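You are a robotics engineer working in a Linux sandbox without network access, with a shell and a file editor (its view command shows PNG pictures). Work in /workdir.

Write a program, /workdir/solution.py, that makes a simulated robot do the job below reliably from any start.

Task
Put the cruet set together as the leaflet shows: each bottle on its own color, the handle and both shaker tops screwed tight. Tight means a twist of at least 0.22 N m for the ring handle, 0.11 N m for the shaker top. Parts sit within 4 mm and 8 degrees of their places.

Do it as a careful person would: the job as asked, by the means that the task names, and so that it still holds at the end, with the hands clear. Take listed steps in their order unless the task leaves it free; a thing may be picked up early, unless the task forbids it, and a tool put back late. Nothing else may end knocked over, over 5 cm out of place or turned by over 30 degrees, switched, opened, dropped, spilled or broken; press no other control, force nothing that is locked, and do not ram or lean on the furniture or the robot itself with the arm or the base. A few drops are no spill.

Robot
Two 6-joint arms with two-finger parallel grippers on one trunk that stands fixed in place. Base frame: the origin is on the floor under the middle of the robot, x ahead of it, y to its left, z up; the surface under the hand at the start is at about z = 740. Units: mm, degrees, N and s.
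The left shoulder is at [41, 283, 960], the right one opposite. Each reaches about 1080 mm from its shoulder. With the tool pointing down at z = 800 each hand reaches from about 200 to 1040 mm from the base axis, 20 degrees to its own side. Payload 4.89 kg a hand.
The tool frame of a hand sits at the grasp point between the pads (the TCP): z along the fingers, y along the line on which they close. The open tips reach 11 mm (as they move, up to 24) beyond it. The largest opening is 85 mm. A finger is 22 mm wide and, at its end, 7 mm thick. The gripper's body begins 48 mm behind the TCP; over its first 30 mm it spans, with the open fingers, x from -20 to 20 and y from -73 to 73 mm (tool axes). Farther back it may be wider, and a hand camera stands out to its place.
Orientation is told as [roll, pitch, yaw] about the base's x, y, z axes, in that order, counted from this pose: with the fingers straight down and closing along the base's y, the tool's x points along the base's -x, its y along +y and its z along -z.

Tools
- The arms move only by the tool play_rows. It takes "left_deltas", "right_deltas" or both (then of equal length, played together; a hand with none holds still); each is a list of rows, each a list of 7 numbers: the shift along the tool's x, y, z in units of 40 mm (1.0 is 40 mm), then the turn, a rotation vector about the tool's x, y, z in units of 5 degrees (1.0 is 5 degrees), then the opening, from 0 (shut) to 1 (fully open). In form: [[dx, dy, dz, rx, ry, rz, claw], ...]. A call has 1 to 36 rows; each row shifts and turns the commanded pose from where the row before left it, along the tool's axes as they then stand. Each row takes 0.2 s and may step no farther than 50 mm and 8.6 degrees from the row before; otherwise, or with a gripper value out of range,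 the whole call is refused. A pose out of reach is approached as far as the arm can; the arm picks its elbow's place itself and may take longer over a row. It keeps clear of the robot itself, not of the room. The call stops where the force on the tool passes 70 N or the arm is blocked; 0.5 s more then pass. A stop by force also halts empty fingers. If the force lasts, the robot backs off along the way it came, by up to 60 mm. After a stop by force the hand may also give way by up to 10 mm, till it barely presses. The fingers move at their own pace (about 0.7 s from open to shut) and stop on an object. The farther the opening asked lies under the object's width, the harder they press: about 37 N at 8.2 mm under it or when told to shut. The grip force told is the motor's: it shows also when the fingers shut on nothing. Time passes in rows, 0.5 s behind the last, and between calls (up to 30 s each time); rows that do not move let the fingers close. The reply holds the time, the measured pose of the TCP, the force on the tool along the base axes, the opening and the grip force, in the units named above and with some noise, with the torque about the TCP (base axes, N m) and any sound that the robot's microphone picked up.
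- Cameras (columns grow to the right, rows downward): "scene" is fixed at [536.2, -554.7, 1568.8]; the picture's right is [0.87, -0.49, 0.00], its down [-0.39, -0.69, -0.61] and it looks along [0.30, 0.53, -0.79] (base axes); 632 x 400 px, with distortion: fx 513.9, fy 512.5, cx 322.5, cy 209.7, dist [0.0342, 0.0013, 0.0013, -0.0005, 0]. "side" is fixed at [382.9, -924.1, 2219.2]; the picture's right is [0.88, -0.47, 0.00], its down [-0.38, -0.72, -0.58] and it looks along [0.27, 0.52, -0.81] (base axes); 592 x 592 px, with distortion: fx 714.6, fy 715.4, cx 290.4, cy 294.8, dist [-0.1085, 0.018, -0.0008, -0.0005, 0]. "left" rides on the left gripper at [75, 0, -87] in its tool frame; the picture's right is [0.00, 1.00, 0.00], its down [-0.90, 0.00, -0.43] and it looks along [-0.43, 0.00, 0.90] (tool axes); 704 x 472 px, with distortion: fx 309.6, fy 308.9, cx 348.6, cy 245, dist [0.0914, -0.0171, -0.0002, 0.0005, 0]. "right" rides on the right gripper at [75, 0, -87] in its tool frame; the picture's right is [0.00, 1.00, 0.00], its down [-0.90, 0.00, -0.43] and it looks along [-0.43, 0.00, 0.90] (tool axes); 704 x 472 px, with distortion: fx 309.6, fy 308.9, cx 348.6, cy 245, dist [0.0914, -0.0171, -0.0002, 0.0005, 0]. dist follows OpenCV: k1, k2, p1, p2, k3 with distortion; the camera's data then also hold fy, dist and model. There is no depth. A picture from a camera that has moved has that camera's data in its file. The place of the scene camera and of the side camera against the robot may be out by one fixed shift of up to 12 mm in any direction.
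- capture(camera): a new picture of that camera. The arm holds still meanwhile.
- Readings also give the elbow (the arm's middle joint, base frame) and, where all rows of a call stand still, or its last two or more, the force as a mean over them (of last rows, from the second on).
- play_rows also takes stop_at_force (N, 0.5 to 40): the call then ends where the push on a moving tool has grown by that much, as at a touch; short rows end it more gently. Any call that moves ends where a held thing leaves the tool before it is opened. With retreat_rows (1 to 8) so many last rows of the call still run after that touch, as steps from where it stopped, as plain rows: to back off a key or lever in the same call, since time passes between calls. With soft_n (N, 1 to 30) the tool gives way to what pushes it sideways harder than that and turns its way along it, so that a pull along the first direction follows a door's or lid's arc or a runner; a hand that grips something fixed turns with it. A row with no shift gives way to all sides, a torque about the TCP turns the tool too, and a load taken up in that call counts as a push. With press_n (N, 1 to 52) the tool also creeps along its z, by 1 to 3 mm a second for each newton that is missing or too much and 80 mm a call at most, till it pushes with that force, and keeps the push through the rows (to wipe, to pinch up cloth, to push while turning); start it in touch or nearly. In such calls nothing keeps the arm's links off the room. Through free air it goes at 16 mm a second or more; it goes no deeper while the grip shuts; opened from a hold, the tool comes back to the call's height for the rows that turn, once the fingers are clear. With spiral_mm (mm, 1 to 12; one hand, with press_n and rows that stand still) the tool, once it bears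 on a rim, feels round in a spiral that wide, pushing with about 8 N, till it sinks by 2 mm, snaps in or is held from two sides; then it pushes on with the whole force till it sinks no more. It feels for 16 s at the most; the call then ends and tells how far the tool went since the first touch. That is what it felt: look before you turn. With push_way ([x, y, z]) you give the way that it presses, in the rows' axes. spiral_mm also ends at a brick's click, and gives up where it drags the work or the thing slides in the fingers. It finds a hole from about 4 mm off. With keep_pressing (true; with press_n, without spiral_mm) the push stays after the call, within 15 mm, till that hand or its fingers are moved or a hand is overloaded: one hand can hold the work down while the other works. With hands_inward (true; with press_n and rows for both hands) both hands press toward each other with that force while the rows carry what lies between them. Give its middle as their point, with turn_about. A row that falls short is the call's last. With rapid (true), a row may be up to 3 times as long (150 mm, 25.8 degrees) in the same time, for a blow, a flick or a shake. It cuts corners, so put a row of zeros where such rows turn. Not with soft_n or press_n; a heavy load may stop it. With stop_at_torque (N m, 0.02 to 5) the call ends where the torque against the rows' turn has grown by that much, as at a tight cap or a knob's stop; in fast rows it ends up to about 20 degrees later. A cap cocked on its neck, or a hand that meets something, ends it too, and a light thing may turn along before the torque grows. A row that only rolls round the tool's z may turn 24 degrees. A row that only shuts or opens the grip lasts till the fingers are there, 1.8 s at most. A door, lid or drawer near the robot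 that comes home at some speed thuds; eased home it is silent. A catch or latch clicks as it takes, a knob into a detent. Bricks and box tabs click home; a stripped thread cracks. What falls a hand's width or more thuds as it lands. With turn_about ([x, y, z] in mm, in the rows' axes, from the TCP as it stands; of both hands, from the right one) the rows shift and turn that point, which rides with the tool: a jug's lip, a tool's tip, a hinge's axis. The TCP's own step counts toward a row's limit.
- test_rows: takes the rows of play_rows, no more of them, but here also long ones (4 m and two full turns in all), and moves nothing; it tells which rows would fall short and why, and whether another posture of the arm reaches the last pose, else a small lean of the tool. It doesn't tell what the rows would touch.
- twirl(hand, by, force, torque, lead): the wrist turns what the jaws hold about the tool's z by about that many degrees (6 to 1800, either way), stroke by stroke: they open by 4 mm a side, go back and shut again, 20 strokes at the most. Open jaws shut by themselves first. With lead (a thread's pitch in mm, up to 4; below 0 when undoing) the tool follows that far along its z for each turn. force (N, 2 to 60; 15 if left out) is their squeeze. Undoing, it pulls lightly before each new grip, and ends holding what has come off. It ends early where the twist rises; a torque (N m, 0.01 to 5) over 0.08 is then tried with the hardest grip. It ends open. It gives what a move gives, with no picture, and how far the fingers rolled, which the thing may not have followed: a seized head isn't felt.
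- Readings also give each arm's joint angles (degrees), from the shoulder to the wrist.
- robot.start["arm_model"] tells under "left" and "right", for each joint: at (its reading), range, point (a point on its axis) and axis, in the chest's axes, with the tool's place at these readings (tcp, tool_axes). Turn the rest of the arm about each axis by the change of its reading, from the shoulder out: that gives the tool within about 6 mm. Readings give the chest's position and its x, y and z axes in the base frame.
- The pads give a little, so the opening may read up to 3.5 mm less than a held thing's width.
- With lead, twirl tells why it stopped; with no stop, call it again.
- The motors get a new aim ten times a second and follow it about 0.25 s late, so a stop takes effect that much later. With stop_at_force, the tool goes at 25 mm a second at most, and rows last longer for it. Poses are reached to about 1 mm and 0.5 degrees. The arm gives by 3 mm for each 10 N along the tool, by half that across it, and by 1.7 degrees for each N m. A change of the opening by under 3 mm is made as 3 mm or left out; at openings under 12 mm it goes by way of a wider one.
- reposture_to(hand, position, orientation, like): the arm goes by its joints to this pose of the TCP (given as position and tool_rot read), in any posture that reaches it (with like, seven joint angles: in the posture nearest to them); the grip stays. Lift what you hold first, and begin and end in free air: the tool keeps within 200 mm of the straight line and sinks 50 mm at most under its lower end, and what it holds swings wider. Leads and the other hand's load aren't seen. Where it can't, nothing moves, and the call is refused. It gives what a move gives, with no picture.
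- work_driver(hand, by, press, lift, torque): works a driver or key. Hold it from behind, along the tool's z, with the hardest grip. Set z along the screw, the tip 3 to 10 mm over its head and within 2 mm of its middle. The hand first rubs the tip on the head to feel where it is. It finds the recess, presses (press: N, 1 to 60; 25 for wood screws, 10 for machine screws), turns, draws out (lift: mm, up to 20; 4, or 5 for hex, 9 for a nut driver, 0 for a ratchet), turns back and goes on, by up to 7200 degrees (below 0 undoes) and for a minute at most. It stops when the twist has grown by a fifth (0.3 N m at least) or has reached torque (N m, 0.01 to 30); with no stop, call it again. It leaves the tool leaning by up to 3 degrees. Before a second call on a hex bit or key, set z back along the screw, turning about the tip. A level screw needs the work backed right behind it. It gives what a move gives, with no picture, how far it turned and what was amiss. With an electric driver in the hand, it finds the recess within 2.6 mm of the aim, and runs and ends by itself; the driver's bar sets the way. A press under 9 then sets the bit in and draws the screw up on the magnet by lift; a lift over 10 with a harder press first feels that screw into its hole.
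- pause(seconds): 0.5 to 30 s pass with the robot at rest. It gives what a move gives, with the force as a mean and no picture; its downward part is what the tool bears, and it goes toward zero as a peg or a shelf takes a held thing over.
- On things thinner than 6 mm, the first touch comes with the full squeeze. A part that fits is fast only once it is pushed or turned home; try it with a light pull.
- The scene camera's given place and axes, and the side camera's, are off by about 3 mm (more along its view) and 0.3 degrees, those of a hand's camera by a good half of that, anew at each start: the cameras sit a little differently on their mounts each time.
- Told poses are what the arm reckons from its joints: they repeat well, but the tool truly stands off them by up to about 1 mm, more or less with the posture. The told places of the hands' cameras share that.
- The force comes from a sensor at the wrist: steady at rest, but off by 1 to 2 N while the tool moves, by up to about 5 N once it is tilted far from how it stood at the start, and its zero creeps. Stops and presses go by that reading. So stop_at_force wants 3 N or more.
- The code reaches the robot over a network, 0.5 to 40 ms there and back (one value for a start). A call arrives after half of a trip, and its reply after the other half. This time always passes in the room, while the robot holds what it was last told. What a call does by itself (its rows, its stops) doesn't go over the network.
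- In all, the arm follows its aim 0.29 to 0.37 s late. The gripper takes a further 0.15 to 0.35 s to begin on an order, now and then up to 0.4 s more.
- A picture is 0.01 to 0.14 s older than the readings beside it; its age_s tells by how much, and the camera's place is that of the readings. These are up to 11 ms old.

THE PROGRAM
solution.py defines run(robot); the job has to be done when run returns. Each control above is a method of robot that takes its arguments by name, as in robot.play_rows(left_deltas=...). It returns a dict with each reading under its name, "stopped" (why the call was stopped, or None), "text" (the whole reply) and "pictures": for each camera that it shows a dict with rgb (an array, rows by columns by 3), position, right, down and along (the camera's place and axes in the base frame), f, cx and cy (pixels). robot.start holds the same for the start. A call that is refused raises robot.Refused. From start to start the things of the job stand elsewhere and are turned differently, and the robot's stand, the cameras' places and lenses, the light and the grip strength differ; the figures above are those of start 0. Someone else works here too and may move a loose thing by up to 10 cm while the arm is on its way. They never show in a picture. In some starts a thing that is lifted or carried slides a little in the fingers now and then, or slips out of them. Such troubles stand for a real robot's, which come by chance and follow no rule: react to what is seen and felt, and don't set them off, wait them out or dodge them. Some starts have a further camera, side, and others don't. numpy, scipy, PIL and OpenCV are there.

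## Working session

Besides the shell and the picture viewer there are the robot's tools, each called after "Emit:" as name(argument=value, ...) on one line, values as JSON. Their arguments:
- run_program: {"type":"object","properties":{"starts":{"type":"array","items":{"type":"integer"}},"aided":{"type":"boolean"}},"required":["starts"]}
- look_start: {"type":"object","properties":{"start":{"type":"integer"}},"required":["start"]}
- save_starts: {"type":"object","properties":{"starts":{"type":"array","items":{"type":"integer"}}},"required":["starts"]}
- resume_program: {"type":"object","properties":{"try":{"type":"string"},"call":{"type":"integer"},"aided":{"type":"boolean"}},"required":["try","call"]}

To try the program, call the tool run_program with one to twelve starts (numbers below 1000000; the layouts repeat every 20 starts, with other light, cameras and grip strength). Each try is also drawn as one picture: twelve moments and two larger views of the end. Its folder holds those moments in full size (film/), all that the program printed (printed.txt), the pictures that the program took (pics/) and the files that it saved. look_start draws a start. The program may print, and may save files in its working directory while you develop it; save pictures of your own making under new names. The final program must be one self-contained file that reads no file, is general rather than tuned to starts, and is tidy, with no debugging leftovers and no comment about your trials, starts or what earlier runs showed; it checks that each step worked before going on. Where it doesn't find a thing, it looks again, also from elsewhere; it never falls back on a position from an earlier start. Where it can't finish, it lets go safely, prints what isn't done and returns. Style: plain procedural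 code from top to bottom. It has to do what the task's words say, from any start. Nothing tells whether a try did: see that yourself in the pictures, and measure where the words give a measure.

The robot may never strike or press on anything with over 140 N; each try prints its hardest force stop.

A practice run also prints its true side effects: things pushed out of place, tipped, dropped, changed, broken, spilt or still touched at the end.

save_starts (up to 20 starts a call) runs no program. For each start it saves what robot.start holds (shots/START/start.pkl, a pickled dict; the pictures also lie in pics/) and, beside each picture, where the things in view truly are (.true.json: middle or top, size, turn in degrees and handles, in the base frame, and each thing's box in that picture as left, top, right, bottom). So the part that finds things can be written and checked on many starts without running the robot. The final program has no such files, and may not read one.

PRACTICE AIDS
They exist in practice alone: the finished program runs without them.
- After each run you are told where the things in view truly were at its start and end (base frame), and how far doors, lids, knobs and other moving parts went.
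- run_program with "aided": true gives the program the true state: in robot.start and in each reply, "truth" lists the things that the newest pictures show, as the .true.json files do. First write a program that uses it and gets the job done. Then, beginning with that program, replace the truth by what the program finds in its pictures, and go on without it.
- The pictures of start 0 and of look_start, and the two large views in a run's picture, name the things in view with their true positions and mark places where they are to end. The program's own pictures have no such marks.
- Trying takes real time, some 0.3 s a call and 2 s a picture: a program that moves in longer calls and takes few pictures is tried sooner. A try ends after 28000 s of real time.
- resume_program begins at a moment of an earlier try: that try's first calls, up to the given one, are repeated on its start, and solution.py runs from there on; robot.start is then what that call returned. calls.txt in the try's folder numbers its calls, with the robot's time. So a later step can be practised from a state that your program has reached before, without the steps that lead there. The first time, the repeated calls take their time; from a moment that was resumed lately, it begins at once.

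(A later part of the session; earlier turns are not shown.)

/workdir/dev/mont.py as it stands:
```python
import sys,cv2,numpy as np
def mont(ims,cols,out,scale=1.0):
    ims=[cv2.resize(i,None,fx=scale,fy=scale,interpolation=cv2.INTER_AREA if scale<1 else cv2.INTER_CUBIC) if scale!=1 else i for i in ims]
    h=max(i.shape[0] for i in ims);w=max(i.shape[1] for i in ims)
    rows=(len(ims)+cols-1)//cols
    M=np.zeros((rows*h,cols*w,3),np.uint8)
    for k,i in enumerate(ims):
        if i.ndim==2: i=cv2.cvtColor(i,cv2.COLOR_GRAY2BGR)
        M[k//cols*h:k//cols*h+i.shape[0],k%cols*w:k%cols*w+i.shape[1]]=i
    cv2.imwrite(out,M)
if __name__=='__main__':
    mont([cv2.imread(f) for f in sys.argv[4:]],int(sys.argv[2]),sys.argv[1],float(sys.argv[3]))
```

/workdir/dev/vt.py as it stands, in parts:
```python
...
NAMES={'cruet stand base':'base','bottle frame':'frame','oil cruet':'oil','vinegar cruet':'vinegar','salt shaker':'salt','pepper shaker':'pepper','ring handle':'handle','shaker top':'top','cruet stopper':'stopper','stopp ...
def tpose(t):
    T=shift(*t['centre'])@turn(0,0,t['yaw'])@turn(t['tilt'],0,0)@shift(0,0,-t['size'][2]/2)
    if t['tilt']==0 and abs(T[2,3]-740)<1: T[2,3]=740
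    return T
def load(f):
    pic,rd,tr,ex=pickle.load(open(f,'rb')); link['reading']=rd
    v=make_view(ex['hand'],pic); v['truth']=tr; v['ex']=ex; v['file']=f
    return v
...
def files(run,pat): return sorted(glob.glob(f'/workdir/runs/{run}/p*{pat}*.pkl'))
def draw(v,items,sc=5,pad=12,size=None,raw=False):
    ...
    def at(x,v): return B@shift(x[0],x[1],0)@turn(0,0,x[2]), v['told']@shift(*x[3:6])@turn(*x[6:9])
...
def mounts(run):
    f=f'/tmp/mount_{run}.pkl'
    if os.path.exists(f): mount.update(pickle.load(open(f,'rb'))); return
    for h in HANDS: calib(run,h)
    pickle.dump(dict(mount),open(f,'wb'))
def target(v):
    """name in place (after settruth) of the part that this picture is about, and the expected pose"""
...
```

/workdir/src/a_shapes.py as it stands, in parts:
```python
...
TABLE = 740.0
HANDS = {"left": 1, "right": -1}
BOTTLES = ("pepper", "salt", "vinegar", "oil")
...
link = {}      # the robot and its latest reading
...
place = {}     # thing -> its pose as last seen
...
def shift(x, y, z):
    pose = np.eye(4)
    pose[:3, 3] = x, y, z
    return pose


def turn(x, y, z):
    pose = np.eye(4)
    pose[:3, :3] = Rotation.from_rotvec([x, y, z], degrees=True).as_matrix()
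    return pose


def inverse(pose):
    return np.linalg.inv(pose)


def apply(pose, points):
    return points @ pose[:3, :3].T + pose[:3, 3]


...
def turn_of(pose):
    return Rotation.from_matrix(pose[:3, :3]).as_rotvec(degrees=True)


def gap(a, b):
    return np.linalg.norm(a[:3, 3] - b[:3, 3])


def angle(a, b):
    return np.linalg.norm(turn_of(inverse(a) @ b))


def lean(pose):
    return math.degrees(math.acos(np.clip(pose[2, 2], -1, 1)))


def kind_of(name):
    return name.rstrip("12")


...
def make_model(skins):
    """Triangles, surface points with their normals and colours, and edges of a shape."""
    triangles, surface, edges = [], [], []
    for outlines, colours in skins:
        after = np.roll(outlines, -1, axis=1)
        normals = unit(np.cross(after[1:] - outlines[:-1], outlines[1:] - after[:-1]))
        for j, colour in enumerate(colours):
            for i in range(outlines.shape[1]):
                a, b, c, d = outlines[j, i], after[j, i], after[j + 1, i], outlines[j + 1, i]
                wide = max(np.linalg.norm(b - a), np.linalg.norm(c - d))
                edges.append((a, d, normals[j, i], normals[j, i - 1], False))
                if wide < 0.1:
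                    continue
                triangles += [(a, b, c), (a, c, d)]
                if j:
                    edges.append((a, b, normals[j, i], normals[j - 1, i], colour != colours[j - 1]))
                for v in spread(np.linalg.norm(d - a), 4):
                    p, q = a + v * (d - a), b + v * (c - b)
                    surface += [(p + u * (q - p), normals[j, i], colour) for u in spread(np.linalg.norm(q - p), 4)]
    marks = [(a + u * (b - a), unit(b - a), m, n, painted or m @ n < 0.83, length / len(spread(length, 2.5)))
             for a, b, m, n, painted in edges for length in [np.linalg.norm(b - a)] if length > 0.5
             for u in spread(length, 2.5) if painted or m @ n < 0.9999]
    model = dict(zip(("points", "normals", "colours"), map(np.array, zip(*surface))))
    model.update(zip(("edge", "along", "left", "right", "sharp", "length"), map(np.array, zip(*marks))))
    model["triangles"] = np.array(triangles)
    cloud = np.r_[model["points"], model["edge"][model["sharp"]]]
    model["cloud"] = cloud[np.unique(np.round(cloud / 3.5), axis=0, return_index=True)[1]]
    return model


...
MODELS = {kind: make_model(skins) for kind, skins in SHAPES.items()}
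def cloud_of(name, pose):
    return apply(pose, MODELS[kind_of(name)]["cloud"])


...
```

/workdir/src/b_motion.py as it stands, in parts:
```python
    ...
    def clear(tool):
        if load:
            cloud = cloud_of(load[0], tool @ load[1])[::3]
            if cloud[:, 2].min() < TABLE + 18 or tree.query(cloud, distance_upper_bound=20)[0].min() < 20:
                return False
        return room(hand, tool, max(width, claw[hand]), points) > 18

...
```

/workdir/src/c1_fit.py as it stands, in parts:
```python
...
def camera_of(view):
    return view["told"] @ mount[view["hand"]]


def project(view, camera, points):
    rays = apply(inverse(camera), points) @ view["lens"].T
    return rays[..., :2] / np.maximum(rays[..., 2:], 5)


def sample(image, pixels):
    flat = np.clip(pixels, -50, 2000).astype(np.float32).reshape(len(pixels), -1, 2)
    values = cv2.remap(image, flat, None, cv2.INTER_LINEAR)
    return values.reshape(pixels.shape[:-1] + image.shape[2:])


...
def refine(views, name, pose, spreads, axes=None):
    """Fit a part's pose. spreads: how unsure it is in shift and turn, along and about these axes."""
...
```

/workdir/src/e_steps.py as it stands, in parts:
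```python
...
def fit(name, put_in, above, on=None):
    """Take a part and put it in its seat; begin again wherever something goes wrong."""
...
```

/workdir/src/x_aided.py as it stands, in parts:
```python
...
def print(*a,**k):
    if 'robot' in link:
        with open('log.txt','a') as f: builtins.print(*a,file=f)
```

View /workdir/dev/m1.png

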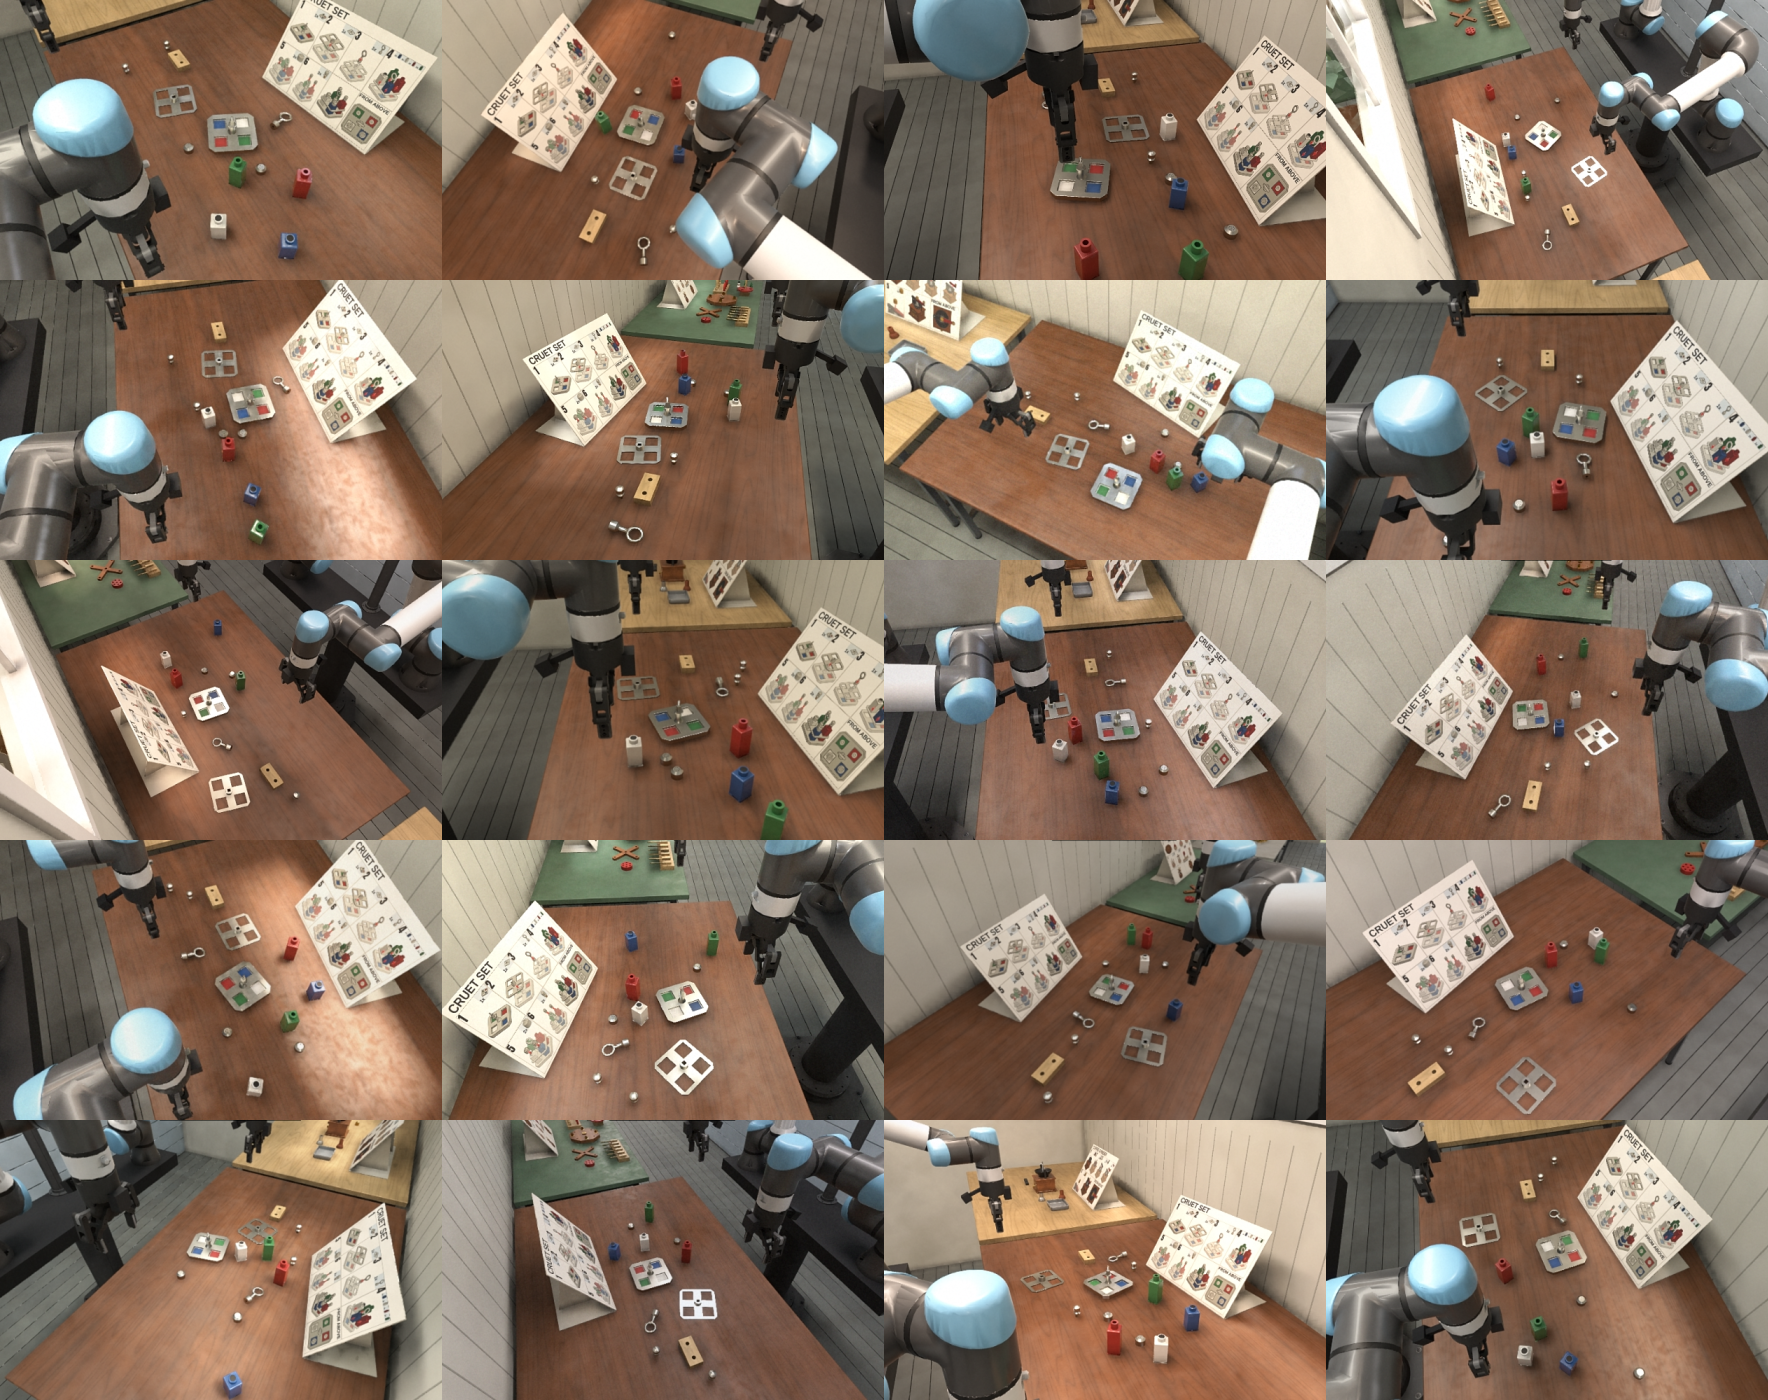

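```bash
cd /workdir/src; cat > c2_find.py <<'E'


# ---------------------------------------------------------------- finding things

# Logarithms of red over green, of green over blue and of brightness, less those of the table.
TINTS = {"table": (0, 0, 0), "steel": (-0.31, -0.2, 0.4), "blue": (-0.5, -0.52, -0.1),
         "green": (-0.62, 0.14, -0.2), "red": (0.42, -0.12, -0.1), "wood": (-0.14, 0.1, 0.55)}
CELL = 3.0
WHOLE_TABLE = (400, -720), (1200, 720)
table_tint = {}     # hand -> the table's colour in its camera


def tints_of(view):
    logs = np.log(np.maximum(cv2.GaussianBlur(view["rgb"], (0, 0), 0.7), 0) + 10)
    return np.dstack([logs[..., 0] - logs[..., 1], logs[..., 1] - logs[..., 2], logs.mean(axis=2)])


def likeness(view, colour):
    """How much each pixel looks like this colour, from 0 to 1."""
    if "likeness" not in view:
        tints = tints_of(view) - table_tint[view["hand"]]
        distances = np.array([(((tints - tint) * [1, 1, 0.2]) ** 2).sum(axis=2) for tint in TINTS.values()])
        odds = np.exp((distances.min(axis=0) - distances) / 0.025)
        view["likeness"] = dict(zip(TINTS, (odds / odds.sum(axis=0)).astype(np.float32)))
    return view["likeness"].get(colour, view["likeness"]["steel"])


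def open_pixels(view, things):
    """The pixels that show neither the fingers nor one of these things."""
    camera, covered = camera_of(view), np.zeros_like(view["inside"])
    solids = np.vstack([view["fingers"]] + [apply(place[name], MODELS[kind_of(name)]["triangles"]) for name in things])
    ahead = apply(inverse(camera), solids)[..., 2].min(axis=1) > 5
    for corners in project(view, camera, solids[ahead]):
        cv2.fillConvexPoly(covered, np.rint(corners).astype(np.int32), 1)
    return np.float32(view["inside"] > cv2.dilate(covered, np.ones((5, 5), np.uint8)))


def level_map(views, masks, area, colour, height):
    """For each cell of the area at this height: the share of the views that show this colour there."""
    (x, y), size = area[0], np.int32(np.subtract(area[1], area[0]) / CELL)
    cells = np.array([[CELL, 0, x], [0, CELL, y], [0, 0, height], [0, 0, 1]])
    sums = 0
    for view, mask in zip(views, masks):
        to_pixels = view["lens"] @ (inverse(camera_of(view)) @ cells)[:3]
        ahead = to_pixels[2, 0] * np.arange(size[0]) + to_pixels[2, 1] * np.arange(size[1])[:, None] + to_pixels[2, 2]
        warped = cv2.warpPerspective(np.dstack([likeness(view, colour) * mask, mask]), to_pixels, size,
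                                     flags=cv2.INTER_LINEAR | cv2.WARP_INVERSE_MAP)
        sums = sums + warped * np.float32((ahead > 5) * (300 / np.maximum(ahead, 150)))[..., None]
    return sums[..., 0] / (sums[..., 1] + 0.15)


def rest_poses(name):
    """The ways in which a thing can rest on the table, standing first."""
    others = {"handle": [shift(0, 0, 13.9) @ turn(97, 0, 0)],
              "top": [shift(0, 0, 14.5) @ turn(90, 0, 0), shift(0, 0, 22) @ turn(180, 0, 0)],
              "stopper": [shift(0, 0, 10.4) @ turn(90, 0, 0)],
              **dict.fromkeys(BOTTLES, [shift(0, 0, 18) @ turn(90, 0, 0)])}
    return [np.eye(4)] + others.get(kind_of(name), [])


def stencil(name, rest):
    """Points on a thing's upper side, which count for it, and points just round it, which count against it."""
    model = MODELS[kind_of(name)]
    points, up = apply(rest, model["points"]), (model["normals"] @ rest[2, :3]) > 0.4
    tree = cKDTree(points[:, :2])
    up &= [z > points[near, 2].max() - 5 for z, near in zip(points[:, 2], tree.query_ball_point(points[:, :2], 2.5))]
    up &= model["colours"] != "dark"
    grid = np.mgrid[-110:110:2.0, -110:110:2.0].reshape(2, -1).T
    distance, nearest = cKDTree(points[up, :2]).query(grid)
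    outside = tree.query(grid)[0]
    inner, outer = distance < 2.5, (outside > 4.5) & (outside < 9)
    used = inner | outer
    weights = inner / inner.sum() - outer / outer.sum()
    return grid[used], 8 * np.round(points[up][nearest[used], 2] / 8), model["colours"][up][nearest[used]], weights[used]


def candidates(views, masks, area, name, rest):
    """The poses in the area where the colours fit a thing best, each with a score up to 1."""
    spots, heights, colours, weights = stencil(name, rest)
    layers = [(chosen, level_map(views, masks, area, colour, TABLE + height))
              for height, colour in sorted(set(zip(heights, colours)))
              for chosen in [(heights == height) & (colours == colour)] if abs(weights[chosen]).sum() > 0.03]
    reach = math.ceil(np.linalg.norm(spots, axis=1).max() / CELL)
    yaws = np.arange(0, 360, np.clip(120 / reach, 4, 20))
    best, best_yaw = np.zeros((2, *layers[0][1].shape))
    for yaw in yaws:
        cells = np.rint(spots @ turn(0, 0, yaw)[:2, :2].T / CELL).astype(int) + reach
        score = 0
        for chosen, layer in layers:
            kernel = np.zeros((2 * reach + 1,) * 2, np.float32)
            np.add.at(kernel, (cells[chosen, 1], cells[chosen, 0]), weights[chosen])
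            score = score + cv2.filter2D(layer, -1, kernel)
        best_yaw[score > best] = yaw
        best = np.maximum(best, score)
    rows, columns = np.nonzero((best == ndimage.maximum_filter(best, 9)) & (best > 0.12))
    return [(best[j, i], shift(*(area[0] + CELL * np.array([i, j])), TABLE) @ turn(0, 0, best_yaw[j, i]) @ rest)
            for j, i in sorted(zip(rows, columns), key=lambda cell: -best[cell])[:4]]


def best_views(views, masks, name, pose, count=3):
    """The views that show most of a thing, and largest."""
    cloud = cloud_of(name, pose)
    worth = [sample(mask, project(view, camera_of(view), cloud)).mean() ** 2 / gap(camera_of(view), pose)
             for view, mask in zip(views, masks)]
    return [views[k] for k in np.argsort(worth)[::-1][:count] if worth[k] > 0.3 * max(worth)]


def locate(views, area, name):
    """Where in the area a thing stands that isn't one of those already placed. Returns how well it fits, and its pose."""
    masks = [open_pixels(view, place) for view in views]
    found = [(0, None)]
    for rest in rest_poses(name):
        for score, pose in candidates(views, masks, area, name, rest):
            if score > found[-1][0]:
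                pose, share = refine(best_views(views, masks, name, pose), name, pose, [3, 3, 0, 0, 0, 4])
                link.setdefault("log", []).append((name, round(lean(rest)), round(score, 2), round(share, 2), pose))
                found.append(max(found[-1], (score * share, pose), key=lambda match: match[0]))
    return found[-1]
E
cd ../dev; cat > dt.py <<'E'
import os,sys; os.environ['SRC']='a_shapes.py b_motion.py c1_fit.py c2_find.py'
from vt import *
def settint(vs):
    for h in HANDS:
        g=np.array([(x,y,740) for x in range(500,1000,20) for y in range(-550,550,20)],float)
        m=[]
        for v in vs:
            if v['hand']==h:
                p=project(v,camera_of(v),g); m.append(sample(tints_of(v),p)[sample(open_pixels(v,[]),p)>0.9])
        table_tint[h]=np.median(np.vstack(m),axis=0)
def alltruth(vs):
    T={}
    for v in vs:
        for t in v['truth']:
            k=NAMES.get(t['name'])
            if k: T[k,tuple(t['centre'])]=tpose(t)
    return [(k[0],p) for k,p in T.items()]
if __name__=='__main__':
  for r in sys.argv[1:]:
    run='015_start'+r; vs=[load(f) for f in files(run,'survey')[:8]]; settint(vs); tr=alltruth(vs); place.clear()
    print('==',run)
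    for name in ('oil','pepper','vinegar','base','frame','salt','holder','handle','top1','top2','stopper1','stopper2'):
        t=time.time(); link['log']=[]
        q,T=locate(vs,WHOLE_TABLE,name)
        if T is not None: place[name]=T
        def err(T):
            k,P=min(tr,key=lambda kp:gap(kp[1],T)); return f"{k[:4]}{gap(P,T):.0f}" if gap(P,T)<60 else '-'
        print(f"{name:9s} {q:.2f} {time.time()-t:.1f}s",err(T) if T is not None else None,'|',' '.join(f"{l}:{s:.2f}*{sh:.2f}@{err(P)}" for n,l,s,sh,P in link['log']))
E
export OMP_NUM_THREADS=1; python3 dt.py 5 4
```

```text
== 015_start5
oil       0.20 3.3s oil2 | 0:0.59*0.35@oil2 0:0.42*0.04@- 0:0.39*0.04@- 0:0.36*0.34@- 90:0.44*0.07@oil52 90:0.43*0.06@oil40 90:0.43*0.08@top34 90:0.38*0.10@-
pepper    0.16 2.2s pepp1 | 0:0.49*0.33@pepp1 0:0.22*0.08@- 90:0.47*0.11@pepp38 90:0.43*0.07@pepp42 90:0.42*0.04@pepp47 90:0.41*0.10@pepp48
vinegar   0.11 2.4s vine2 | 0:0.31*0.35@vine2 0:0.31*0.12@- 0:0.31*0.24@- 0:0.29*0.17@- 90:0.43*0.08@vine49 90:0.43*0.05@vine49 90:0.42*0.11@- 90:0.42*0.08@vine51
base      0.34 3.9s base1 | 0:0.77*0.44@base1 0:0.36*0.13@fram3
frame     0.33 1.6s fram2 | 0:0.78*0.42@fram2
salt      0.22 2.2s salt1 | 0:0.65*0.10@- 0:0.55*0.40@salt1 0:0.50*0.09@- 0:0.47*0.07@- 90:0.61*0.30@- 90:0.60*0.30@- 90:0.48*0.37@- 90:0.46*0.14@-
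holder    0.26 0.8s hold3 | 0:0.53*0.49@hold3 0:0.36*0.15@- 0:0.33*0.34@- 0:0.33*0.03@-
handle    0.15 3.2s hand4 | 0:0.54*0.23@- 0:0.43*0.06@- 0:0.41*0.06@- 0:0.40*0.06@- 97:0.64*0.24@hand4 97:0.37*0.13@- 97:0.36*0.12@- 97:0.36*0.12@-
top1      0.27 1.7s top1 | 0:0.63*0.43@top1 0:0.63*0.43@top1 0:0.48*0.13@stop11 0:0.42*0.12@- 90:0.56*0.14@top16 90:0.55*0.17@top21 90:0.52*0.11@stop16 90:0.51*0.17@top21 180:0.60*0.31@top22 180:0.56*0.22@top23 180:0.45*0.10@- 180:0.42*0.14@stop23
top2      0.27 1.6s top1 | 0:0.63*0.43@top1 0:0.48*0.13@stop11 0:0.42*0.12@- 0:0.40*0.11@- 90:0.56*0.14@top16 90:0.55*0.17@top21 90:0.52*0.11@stop16 90:0.50*0.06@stop17 180:0.60*0.31@top22 180:0.45*0.10@- 180:0.42*0.14@stop23 180:0.42*0.17@-
stopper1  0.18 2.1s stop3 | 0:0.63*0.25@stop2 0:0.61*0.30@stop3 0:0.56*0.05@- 0:0.54*0.04@- 90:0.42*0.17@- 90:0.41*0.07@- 90:0.41*0.13@- 90:0.40*0.09@-
stopper2  0.16 2.0s stop2 | 0:0.63*0.25@stop2 0:0.56*0.05@- 0:0.54*0.04@- 0:0.54*0.02@- 90:0.42*0.17@- 90:0.41*0.07@- 90:0.41*0.13@- 90:0.40*0.09@-
== 015_start4
oil       0.24 3.0s oil2 | 0:0.58*0.41@oil2 0:0.26*0.17@- 90:0.45*0.02@- 90:0.44*0.05@- 90:0.34*0.05@oil43 90:0.34*0.01@-
pepper    0.19 2.2s pepp2 | 0:0.51*0.37@pepp2 0:0.21*0.07@- 90:0.51*0.08@pepp39 90:0.49*0.13@pepp42 90:0.44*0.11@pepp42 90:0.42*0.11@pepp34
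vinegar   0.18 2.6s vine2 | 0:0.52*0.35@vine2 0:0.20*0.12@- 0:0.20*0.06@- 0:0.20*0.08@base8 90:0.43*0.08@top39 90:0.43*0.10@- 90:0.34*0.12@- 90:0.33*0.08@vine47
base      0.31 4.1s base2 | 0:0.78*0.39@base2 0:0.44*0.16@fram3 0:0.35*0.15@- 0:0.33*0.11@-
frame     0.35 1.6s fram2 | 0:0.82*0.43@fram2
salt      0.20 2.1s salt1 | 0:0.57*0.36@salt1 0:0.49*0.01@- 0:0.46*0.11@- 0:0.45*0.03@- 90:0.57*0.16@salt38 90:0.57*0.09@- 90:0.55*0.16@salt37 90:0.53*0.13@-
holder    0.33 0.7s hold2 | 0:0.55*0.60@hold2
handle    0.14 2.9s hand2 | 0:0.48*0.11@- 0:0.43*0.11@hand19 0:0.43*0.07@- 0:0.40*0.03@- 97:0.59*0.23@hand2 97:0.38*0.08@- 97:0.36*0.11@- 97:0.35*0.04@-
top1      0.23 1.8s top1 | 0:0.63*0.37@top1 0:0.63*0.35@top2 0:0.45*0.15@stop8 0:0.44*0.11@- 90:0.56*0.11@stop15 90:0.55*0.22@top19 90:0.54*0.14@top17 90:0.52*0.20@top20 180:0.59*0.28@top22 180:0.56*0.27@top22 180:0.50*0.03@- 180:0.49*0.16@stop23
top2      0.22 1.7s top2 | 0:0.63*0.35@top2 0:0.45*0.15@stop8 0:0.44*0.11@- 0:0.42*0.11@- 90:0.56*0.11@stop15 90:0.52*0.20@top20 90:0.50*0.06@- 90:0.48*0.01@- 180:0.56*0.27@top22 180:0.50*0.03@- 180:0.49*0.16@stop23 180:0.45*0.19@-
stopper1  0.30 2.0s stop3 | 0:0.73*0.42@stop3 0:0.68*0.33@stop1 0:0.46*0.03@- 0:0.45*0.03@- 90:0.42*0.08@- 90:0.42*0.10@- 90:0.42*0.09@- 90:0.41*0.09@-
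stopper2  0.22 2.0s stop1 | 0:0.68*0.33@stop1 0:0.46*0.03@- 0:0.45*0.03@- 0:0.44*0.10@- 90:0.42*0.08@- 90:0.42*0.10@- 90:0.42*0.09@- 90:0.41*0.09@-
```

```bash
cd /workdir/src; python3 - <<'E'
s=open('c2_find.py').read()
s=s.replace('''    reach = math.ceil(np.linalg.norm(spots, axis=1).max() / CELL)
    yaws = np.arange(0, 360, np.clip(120 / reach, 4, 20))
    best, best_yaw = np.zeros((2, *layers[0][1].shape))
    for yaw in yaws:
        cells = np.rint(spots @ turn(0, 0, yaw)[:2, :2].T / CELL).astype(int) + reach
        score = 0
        for chosen, layer in layers:
            kernel = np.zeros((2 * reach + 1,) * 2, np.float32)
            np.add.at(kernel, (cells[chosen, 1], cells[chosen, 0]), weights[chosen])
            score = score + cv2.filter2D(layer, -1, kernel)
''','''    ground = level_map(views, masks, area, "table", TABLE)
    reach = math.ceil(np.linalg.norm(spots, axis=1).max() / CELL)
    best, best_yaw = np.zeros((2, *ground.shape))

    def summed(layer, chosen, yaw):
        cells = np.rint(spots[chosen] @ turn(0, 0, yaw)[:2, :2].T / CELL).astype(int) + reach
        kernel = np.zeros((2 * reach + 1,) * 2, np.float32)
        np.add.at(kernel, (cells[:, 1], cells[:, 0]), weights[chosen])
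        return cv2.filter2D(layer, -1, kernel)

    for yaw in np.arange(0, 360, np.clip(120 / reach, 4, 20)):
        on_table = np.clip(-4 * summed(ground, weights < 0, yaw) - 0.6, 0, 1)
        score = on_table * sum(summed(layer, chosen, yaw) for chosen, layer in layers)
''')
open('c2_find.py','w').write(s)
E
cd ../dev; python3 - <<'E'
s=open('dt.py').read()
s=s[:s.index("    print('==',run)")]+'''    out=[]
    for name in ('oil','pepper','vinegar','base','frame','salt','holder','handle','top1','top2','stopper1','stopper2'):
        link['log']=[]
        q,T=locate(vs,WHOLE_TABLE,name)
        if T is not None: place[name]=T
        def good(T): return any(k==kind_of(name) and gap(P,T)<8 and abs(lean(P)-lean(T))<15 for k,P in tr)
        bad=max([s*sh for n,l,s,sh,P in link['log'] if not good(P)]+[0])
        sc=[s for n,l,s,sh,P in link['log'] if P is T]
        out.append(f"{name[:4]} {sc[0]*100:.0f}:{q*100:.0f}/{bad*100:.0f}"+('' if T is not None and good(T) else ' WRONG'))
        if name=='base':
            P=[P for k,P in tr if k=='base'][0]
            if angle(P,T)>3: out.append('YAW')
    print(r,' '.join(out),flush=True)
'''
open('dt.py','w').write(s)
E
export OMP_NUM_THREADS=1; (python3 dt.py 1 2 3 4 5 6 > /tmp/o1 2>&1 &  python3 dt.py 7 8 9 10 11 12 > /tmp/o2 2>&1; wait); cat /tmp/o1 /tmp/o2
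```

```text
1 oil 47:16/6 pepp 42:16/7 vine 52:18/5 base 83:34/6 fram 79:37/0 salt 55:26/10 hold 49:37/0 hand 63:22/5 top1 72:42/23 top2 70:38/23 stop 72:29/4 stop 66:22/4
2 oil 61:28/3 pepp 44:13/4 vine 46:14/6 base 80:26/5 fram 84:36/0 salt 48:17/9 hold 51:26/0 hand 64:15/6 top1 63:24/12 top2 59:17/12 stop 67:27/4 stop 61:15/3
3 oil 37:7/4 pepp 43:10/6 vine 42:7/7 WRONG base 81:28/8 fram 79:31/0 salt 42:12/8 hold 53:24/0 hand 54:14/5 top1 68:24/16 top2 66:21/16 stop 68:37/8 stop 64:17/3
4 oil 58:24/2 pepp 51:19/6 vine 52:18/4 base 78:31/7 fram 82:35/0 salt 57:20/11 hold 55:33/0 hand 59:14/5 top1 63:23/17 top2 63:22/15 stop 73:30/4 stop 68:22/4
5 oil 59:20/4 pepp 49:16/5 vine 31:11/5 base 77:34/5 fram 78:33/0 salt 55:22/14 hold 53:26/0 hand 64:15/9 top1 63:27/19 top2 63:27/19 stop 61:18/4 stop 63:16/4
6 oil 62:29/5 pepp 47:19/5 vine 48:18/3 base 82:34/6 fram 83:50/0 salt 56:17/16 hold 47:37/0 hand 67:20/10 top1 64:38/21 top2 66:27/14 stop 75:33/4 stop 62:19/4
7 oil 56:19/5 pepp 49:19/4 vine 56:21/5 base 78:26/7 fram 78:43/0 salt 58:22/10 hold 26:16/0 hand 59:19/6 top1 57:20/14 top2 58:20/14 stop 64:25/4 stop 64:22/4
8 oil 52:22/5 pepp 53:20/6 vine 42:13/5 base 80:27/8 fram 75:44/0 salt 51:15/7 hold 53:35/0 hand 65:24/6 top1 69:32/21 top2 69:22/21 stop 77:33/5 stop 72:22/5
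9 oil 56:20/7 pepp 47:17/6 vine 54:17/6 base 83:30/6 fram 81:31/4 salt 55:22/14 hold 52:23/0 hand 64:17/10 top1 65:26/13 top2 62:24/13 stop 63:23/6 stop 67:18/6
10 oil 62:25/4 pepp 52:18/6 vine 56:19/4 base 74:24/7 fram 75:31/0 salt 61:19/16 hold 54:26/0 hand 60:12/6 top1 61:28/25 top2 69:25/25 WRONG stop 74:25/5 stop 62:19/5
11 oil 58:22/4 pepp 54:17/6 vine 41:14/5 base 81:25/7 fram 76:24/4 salt 62:23/16 hold 49:27/0 hand 64:14/7 top1 68:27/20 top2 69:24/18 stop 74:26/5 stop 68:17/6
12 oil 40:7/4 pepp 40:9/5 vine 37:12/6 base 77:25/7 fram 69:26/4 salt 51:19/5 hold 47:25/0 hand 64:16/5 top1 71:24/23 top2 60:24/16 stop 75:36/5 stop 79:26/5
```

```bash
cd /workdir/src; python3 - <<'E'
s=open('c2_find.py').read()
s=s.replace('''                pose, share = refine(best_views(views, masks, name, pose), name, pose, [3, 3, 0, 0, 0, 4])
''','''                fits = [refine([view], name, pose, [3, 3, 0, 0, 0, 4]) for view in best_views(views, masks, name, pose)]
                pose, share = max(fits, key=lambda fit: fit[1])[0], np.mean([fit[1] for fit in fits])
''')
open('c2_find.py','w').write(s)
E
cd ../dev; python3 - <<'E'
s=open('dt.py').read()
s=s.replace('''        bad=max([s*sh for n,l,s,sh,P in link['log'] if not good(P)]+[0])''','''        bad,bl,bP=max([(s*sh,l,P) for n,l,s,sh,P in link['log'] if not good(P)]+[(0,0,np.eye(4))],key=lambda x:x[0])
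        k,P=min(tr,key=lambda kp:gap(kp[1],bP)); why=f"({bl}{k[:4] if gap(P,bP)<60 else bP[:2,3].round()})" if bad>0.55*q else \'\'''')
s=s.replace('{bad*100:.0f}"','{bad*100:.0f}{why}"')
open('dt.py','w').write(s)
E
export OMP_NUM_THREADS=1; time (python3 dt.py 1 2 3 4 5 6 > /tmp/o1 2>&1 &  python3 dt.py 7 8 9 10 11 12 > /tmp/o2 2>&1; wait); cat /tmp/o1 /tmp/o2
```

```text
1 oil 47:22/5 pepp 42:22/8 vine 52:23/4 base 83:41/0 fram 79:52/0 salt 55:26/10 hold 49:38/0 hand 63:22/6 top1 72:42/34(180top) top2 70:40/34(180top) stop 72:37/3 stop 66:31/3
2 oil 61:34/4 pepp 44:23/4 vine 46:23/8 base 80:40/0 fram 84:48/0 salt 48:28/9 hold 51:40/0 hand 64:20/6 top1 63:36/29(180top) top2 59:32/24(180top) stop 67:34/0 stop 61:32/3
3 oil 37:8/4 pepp 43:15/7 vine 42:8/8(90[ 877. -294.]) WRONG base 81:38/9 fram 79:46/0 salt 42:19/8 hold 53:38/0 hand 54:21/5 top1 68:41/39(180top) top2 66:41/34(180top) stop 69:37/8 stop 65:32/3
4 oil 58:31/2 pepp 51:22/9 vine 52:27/6 base 78:42/8 fram 82:54/0 salt 57:31/12 hold 55:41/0 hand 59:18/5 top1 63:38/32(180top) top2 63:37/31(180top) stop 73:38/4 stop 68:37/4
5 oil 59:31/5 pepp 49:21/5 vine 31:14/5 base 77:39/0 fram 78:47/0 salt 55:30/14 hold 53:37/0 hand 64:19/9 top1 63:37/31(180top) top2 63:35/28(180top) stop 63:30/3 stop 61:29/3
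6 oil 62:35/5 pepp 47:23/3 vine 48:26/4 base 82:44/8 fram 83:57/0 salt 56:31/16 hold 47:38/0 hand 67:22/10 top1 64:42/37(180top) top2 66:41/37(180top) stop 75:36/2 stop 62:28/4
7 oil 56:27/5 pepp 48:22/7 vine 56:32/6 base 78:42/0 fram 78:49/0 salt 57:30/10 hold 26:21/0 hand 59:24/7 top1 57:36/30(180top) top2 58:36/29(180top) stop 64:35/3 stop 64:34/3
8 oil 52:32/6 pepp 53:22/7 vine 42:26/6 base 80:42/9 fram 75:47/0 salt 51:29/6 hold 53:42/0 hand 65:25/7 top1 69:44/39(180top) top2 69:42/39(180top) stop 77:33/5 stop 72:32/5
9 oil 56:32/5 pepp 47:21/5 vine 54:20/8 base 83:40/7 fram 81:35/0 salt 55:29/14 hold 52:36/0 hand 64:21/10 top1 65:39/29(180top) top2 62:38/28(180top) stop 67:26/6 stop 63:23/6
10 oil 62:35/4 pepp 52:22/7 vine 56:30/4 base 74:38/9 fram 75:46/0 salt 61:32/16 hold 54:43/0 hand 60:16/6 top1 69:41/41(180top) WRONG top2 61:36/34(180top) stop 74:32/5 stop 62:28/5
11 oil 58:29/5 pepp 54:21/7 vine 41:16/7 base 81:36/8 fram 76:43/0 salt 62:32/16 hold 49:36/0 hand 64:21/7 top1 69:41/37(180top) top2 70:37/37(180top) WRONG stop 74:41/5 stop 68:34/6
12 oil 40:12/6 pepp 40:8/4 vine 37:20/6 base 77:37/8 fram 69:39/0 salt 51:23/6 hold 47:32/0 hand 64:24/7 top1 73:42/42(180top) WRONG top2 60:34/28(180top) stop 79:38/5 stop 75:36/5
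real	2m27.271s
user	4m50.845s
sys	0m0.630s
```

```bash
cd /workdir/dev; grep -l " 180" ../runs/015*/log.txt | head; grep "found.* 1[78][0-9]$" ../runs/015*/log.txt | head -5; cat > /tmp/s3.py <<'E'
import sys; sys.path.insert(0,'/workdir/dev')
from dt import *
ims=[]
for r,name in (('3','oil'),('3','vinegar'),('12','pepper'),('12','oil')):
    run='015_start'+r; vs=[load(f) for f in files(run,'survey')[:8]]; settint(vs); tr=alltruth(vs); place.clear()
    P=[P for k,P in tr if k==name][0]; masks=[open_pixels(v,[]) for v in vs]
    link['log']=[]; q,T=locate(vs,WHOLE_TABLE,name); print(name,P[:3,3],turn_of(P),[(l,s,sh,(X-P)[:2,3].round(),turn_of(X).round()) for n,l,s,sh,X in link['log']][:2])
    b=best_views(vs,masks,name,P)
    for v in (b+b+b)[:3]:
        T,sh=refine([v],name,P,[3,3,0,0,0,4]); print('  ',round(sh,2),(T-P)[:2,3])
        ims+=[draw(v,[(name,T)],size=250,raw=True),draw(v,[(name,T)],size=250)]
mont(ims,6,'m1.png')
E
python3 /tmp/s3.py
```

```text
../runs/015_start10/log.txt
../runs/015_start10/log.txt:found top2 [825.0, -206.0, 751.0] -57.0 180
../runs/015_start10/log.txt:found top2 [825.0, -206.0, 751.0] -57.0 180
../runs/015_start10/log.txt:found top2 [825.0, -206.0, 751.0] -57.0 180
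../runs/015_start10/log.txt:found top2 [825.0, -206.0, 751.0] -57.0 180
../runs/015_start10/log.txt:found top2 [825.0, -206.0, 751.0] -57.0 180
oil [950. 311. 740.] [  -0.   -0. -178.] [(0, np.float64(0.37), np.float64(0.22), array([-3., -1.]), array([ 0.,  0., 65.])), (0, np.float64(0.27), np.float64(0.06), array([-42., -26.]), array([  0.,   0., -30.]))]
   0.64 [ 1.21 -1.83]
   0.48 [1.55 0.63]
   0.64 [ 1.21 -1.83]
vinegar [ 934. -273.  740.] [  0.   0. 109.] [(0, np.float64(0.4), np.float64(0.11), array([-18.,   6.]), array([ 0.,  0., 54.])), (0, np.float64(0.27), np.float64(0.08), array([-38.,  22.]), array([  -0.,   -0., -144.]))]
   0.61 [-2.01  0.37]
   0.65 [-2.02 -1.66]
   0.61 [-2.01  0.37]
pepper [982. -29. 740.] [ 0.  0. 80.] [(0, np.float64(0.4), np.float64(0.21), array([-3., -5.]), array([  -0.,   -0., -154.])), (0, np.float64(0.16), np.float64(0.06), array([-57.,  32.]), array([  -0.,   -0., -175.]))]
   0.49 [-0.32 -0.21]
   0.64 [1.29 0.41]
   0.49 [-0.32 -0.21]
oil [861. -96. 740.] [ -0.  -0. -99.] [(0, np.float64(0.4), np.float64(0.29), array([-5.,  1.]), array([  0.,   0., 109.])), (0, np.float64(0.23), np.float64(0.07), array([-113.,   91.]), array([  -0.,   -0., -165.]))]
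   0.52 [-0.04  0.44]
   0.65 [ 2.78 -4.75]
   0.64 [1.31 0.95]
```

View /workdir/dev/m1.png

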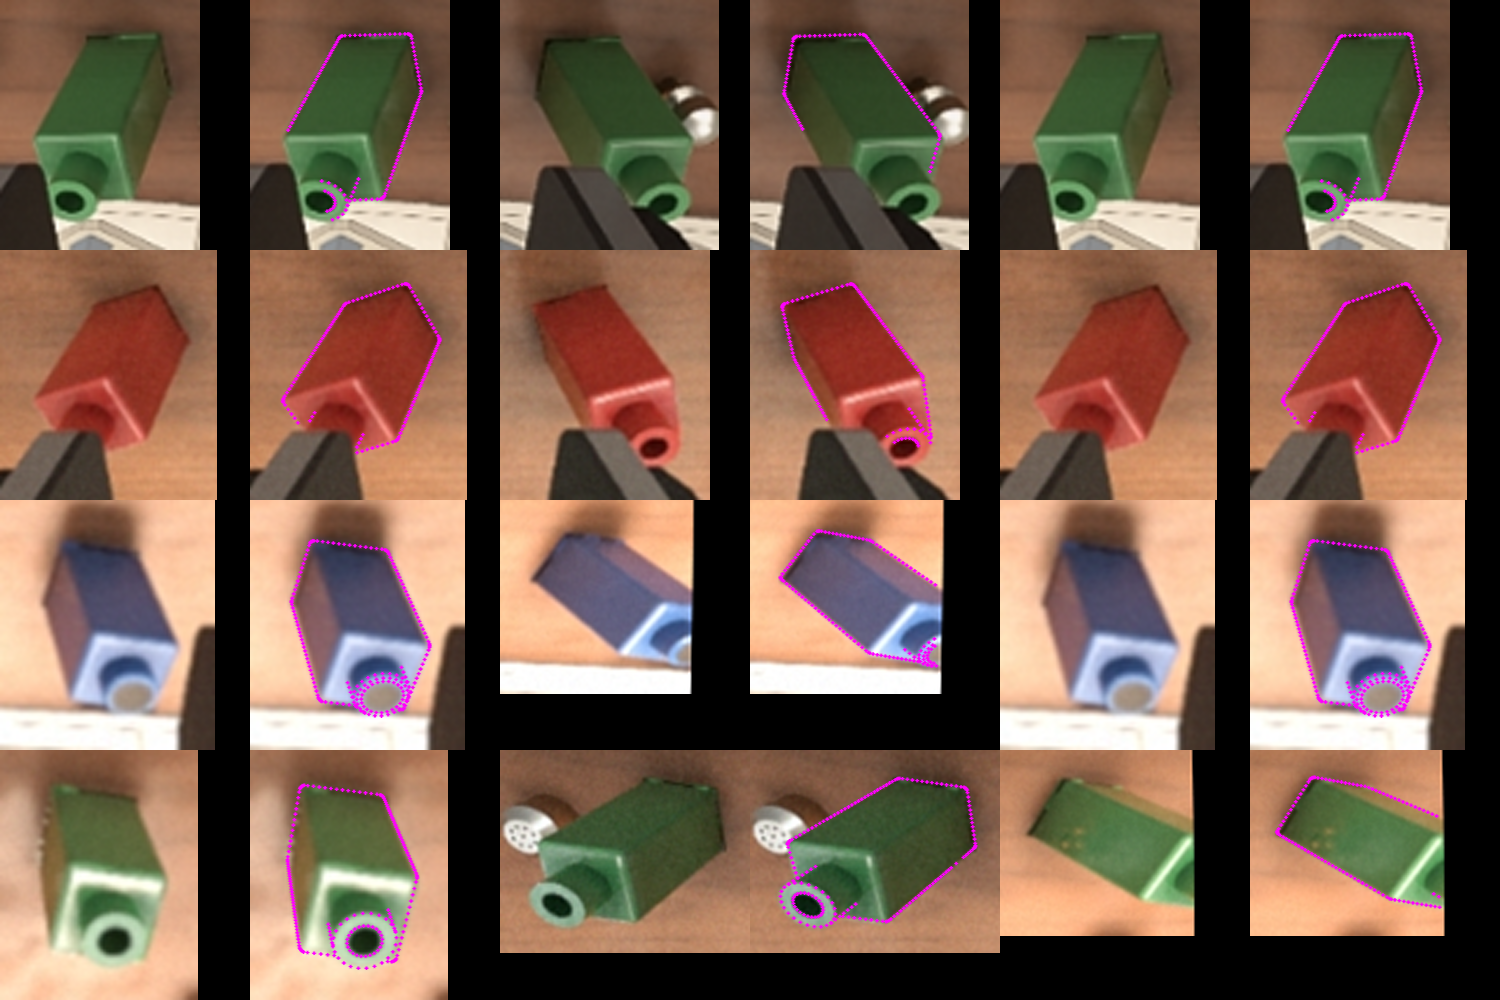

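```bash
cd /workdir/dev; cat > /tmp/s4.py <<'E'
import sys; sys.path.insert(0,'/workdir/dev')
from dt import *
run='015_start10'; mounts(run)
fs=files(run,''); print([os.path.basename(f)[:-4] for f in fs[36:]])
ims=[]
for f in fs[30:]:
    v=load(f); place.clear()
    for t in v['truth']:
        if t['name']=='shaker top' and t['centre'][2]<760:
            P=tpose(t); p=project(v,camera_of(v),cloud_of('top',P))
            if p.min()>20 and p[:,1].max()<300 and p[:,0].max()<680 and (t['tilt']>90 or len(ims)<6) and len(ims)<18:
                ims.append(draw(v,[('top',P)],size=220,raw=True))
for r in (1,3,6,12):
    run='015_start%d'%r; mounts(run)
    for f in files(run,'look_top')[:1]+files(run,'look_stop')[:1]+files(run,'held_top')[:1]:
        v=load(f); n,E=target(v)
        if n: ims.append(draw(v,[(n,E)],size=220,raw=True))
mont(ims,6,'m1.png')
E
python3 /tmp/s4.py
```

```text
['p037_held_oil', 'p038_after_oil', 'p039_look_top1', 'p040_held_top1', 'p041_look_top1', 'p042_held_top1', 'p043_look_top1', 'p044_held_top1', 'p045_look_top1', 'p046_held_top1', 'p047_look_top1', 'p048_held_top1', 'p049_look_top1', 'p050_held_top1', 'p051_look_top1', 'p052_held_top1', 'p053_look_top1', 'p054_held_top1', 'p055_look_top1', 'p056_held_top1', 'p057_look_top1', 'p058_held_top1', 'p059_look_top2', 'p060_survey', 'p061_survey', 'p062_survey', 'p063_survey', 'p064_survey', 'p065_survey', 'p066_survey', 'p067_survey', 'p068_survey', 'p069_survey', 'p070_survey', 'p071_survey', 'p072_survey', 'p073_survey', 'p074_survey', 'p075_survey', 'p076_survey', 'p077_survey', 'p078_survey', 'p079_survey', 'p080_survey', 'p081_survey', 'p082_survey', 'p083_survey', 'p084_survey', 'p085_survey', 'p086_survey', 'p087_survey', 'p088_survey', 'p089_survey', 'p090_survey', 'p091_survey', 'p092_survey',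 'p093_survey', 'p094_survey', 'p095_survey', 'p096_survey', 'p097_survey', 'p098_survey', 'p099_survey', 'p100_survey', 'p101_survey', 'p102_survey', 'p103_survey', 'p104_survey', 'p105_survey', 'p106_survey', 'p107_survey', 'p108_survey', 'p109_survey', 'p110_survey', 'p111_survey', 'p112_survey', 'p113_survey', 'p114_survey', 'p115_survey', 'p116_survey', 'p117_survey', 'p118_survey', 'p119_survey', 'p120_survey', 'p121_survey', 'p122_survey', 'p123_survey', 'p124_survey', 'p125_survey', 'p126_survey', 'p127_survey', 'p128_survey', 'p129_survey', 'p130_survey', 'p131_survey', 'p132_look_stopper1', 'p133_held_stopper1', 'p134_after_stopper1', 'p135_look_stopper2', 'p136_held_stopper2', 'p137_look_stopper2', 'p138_held_stopper2', 'p139_after_stopper2']
```

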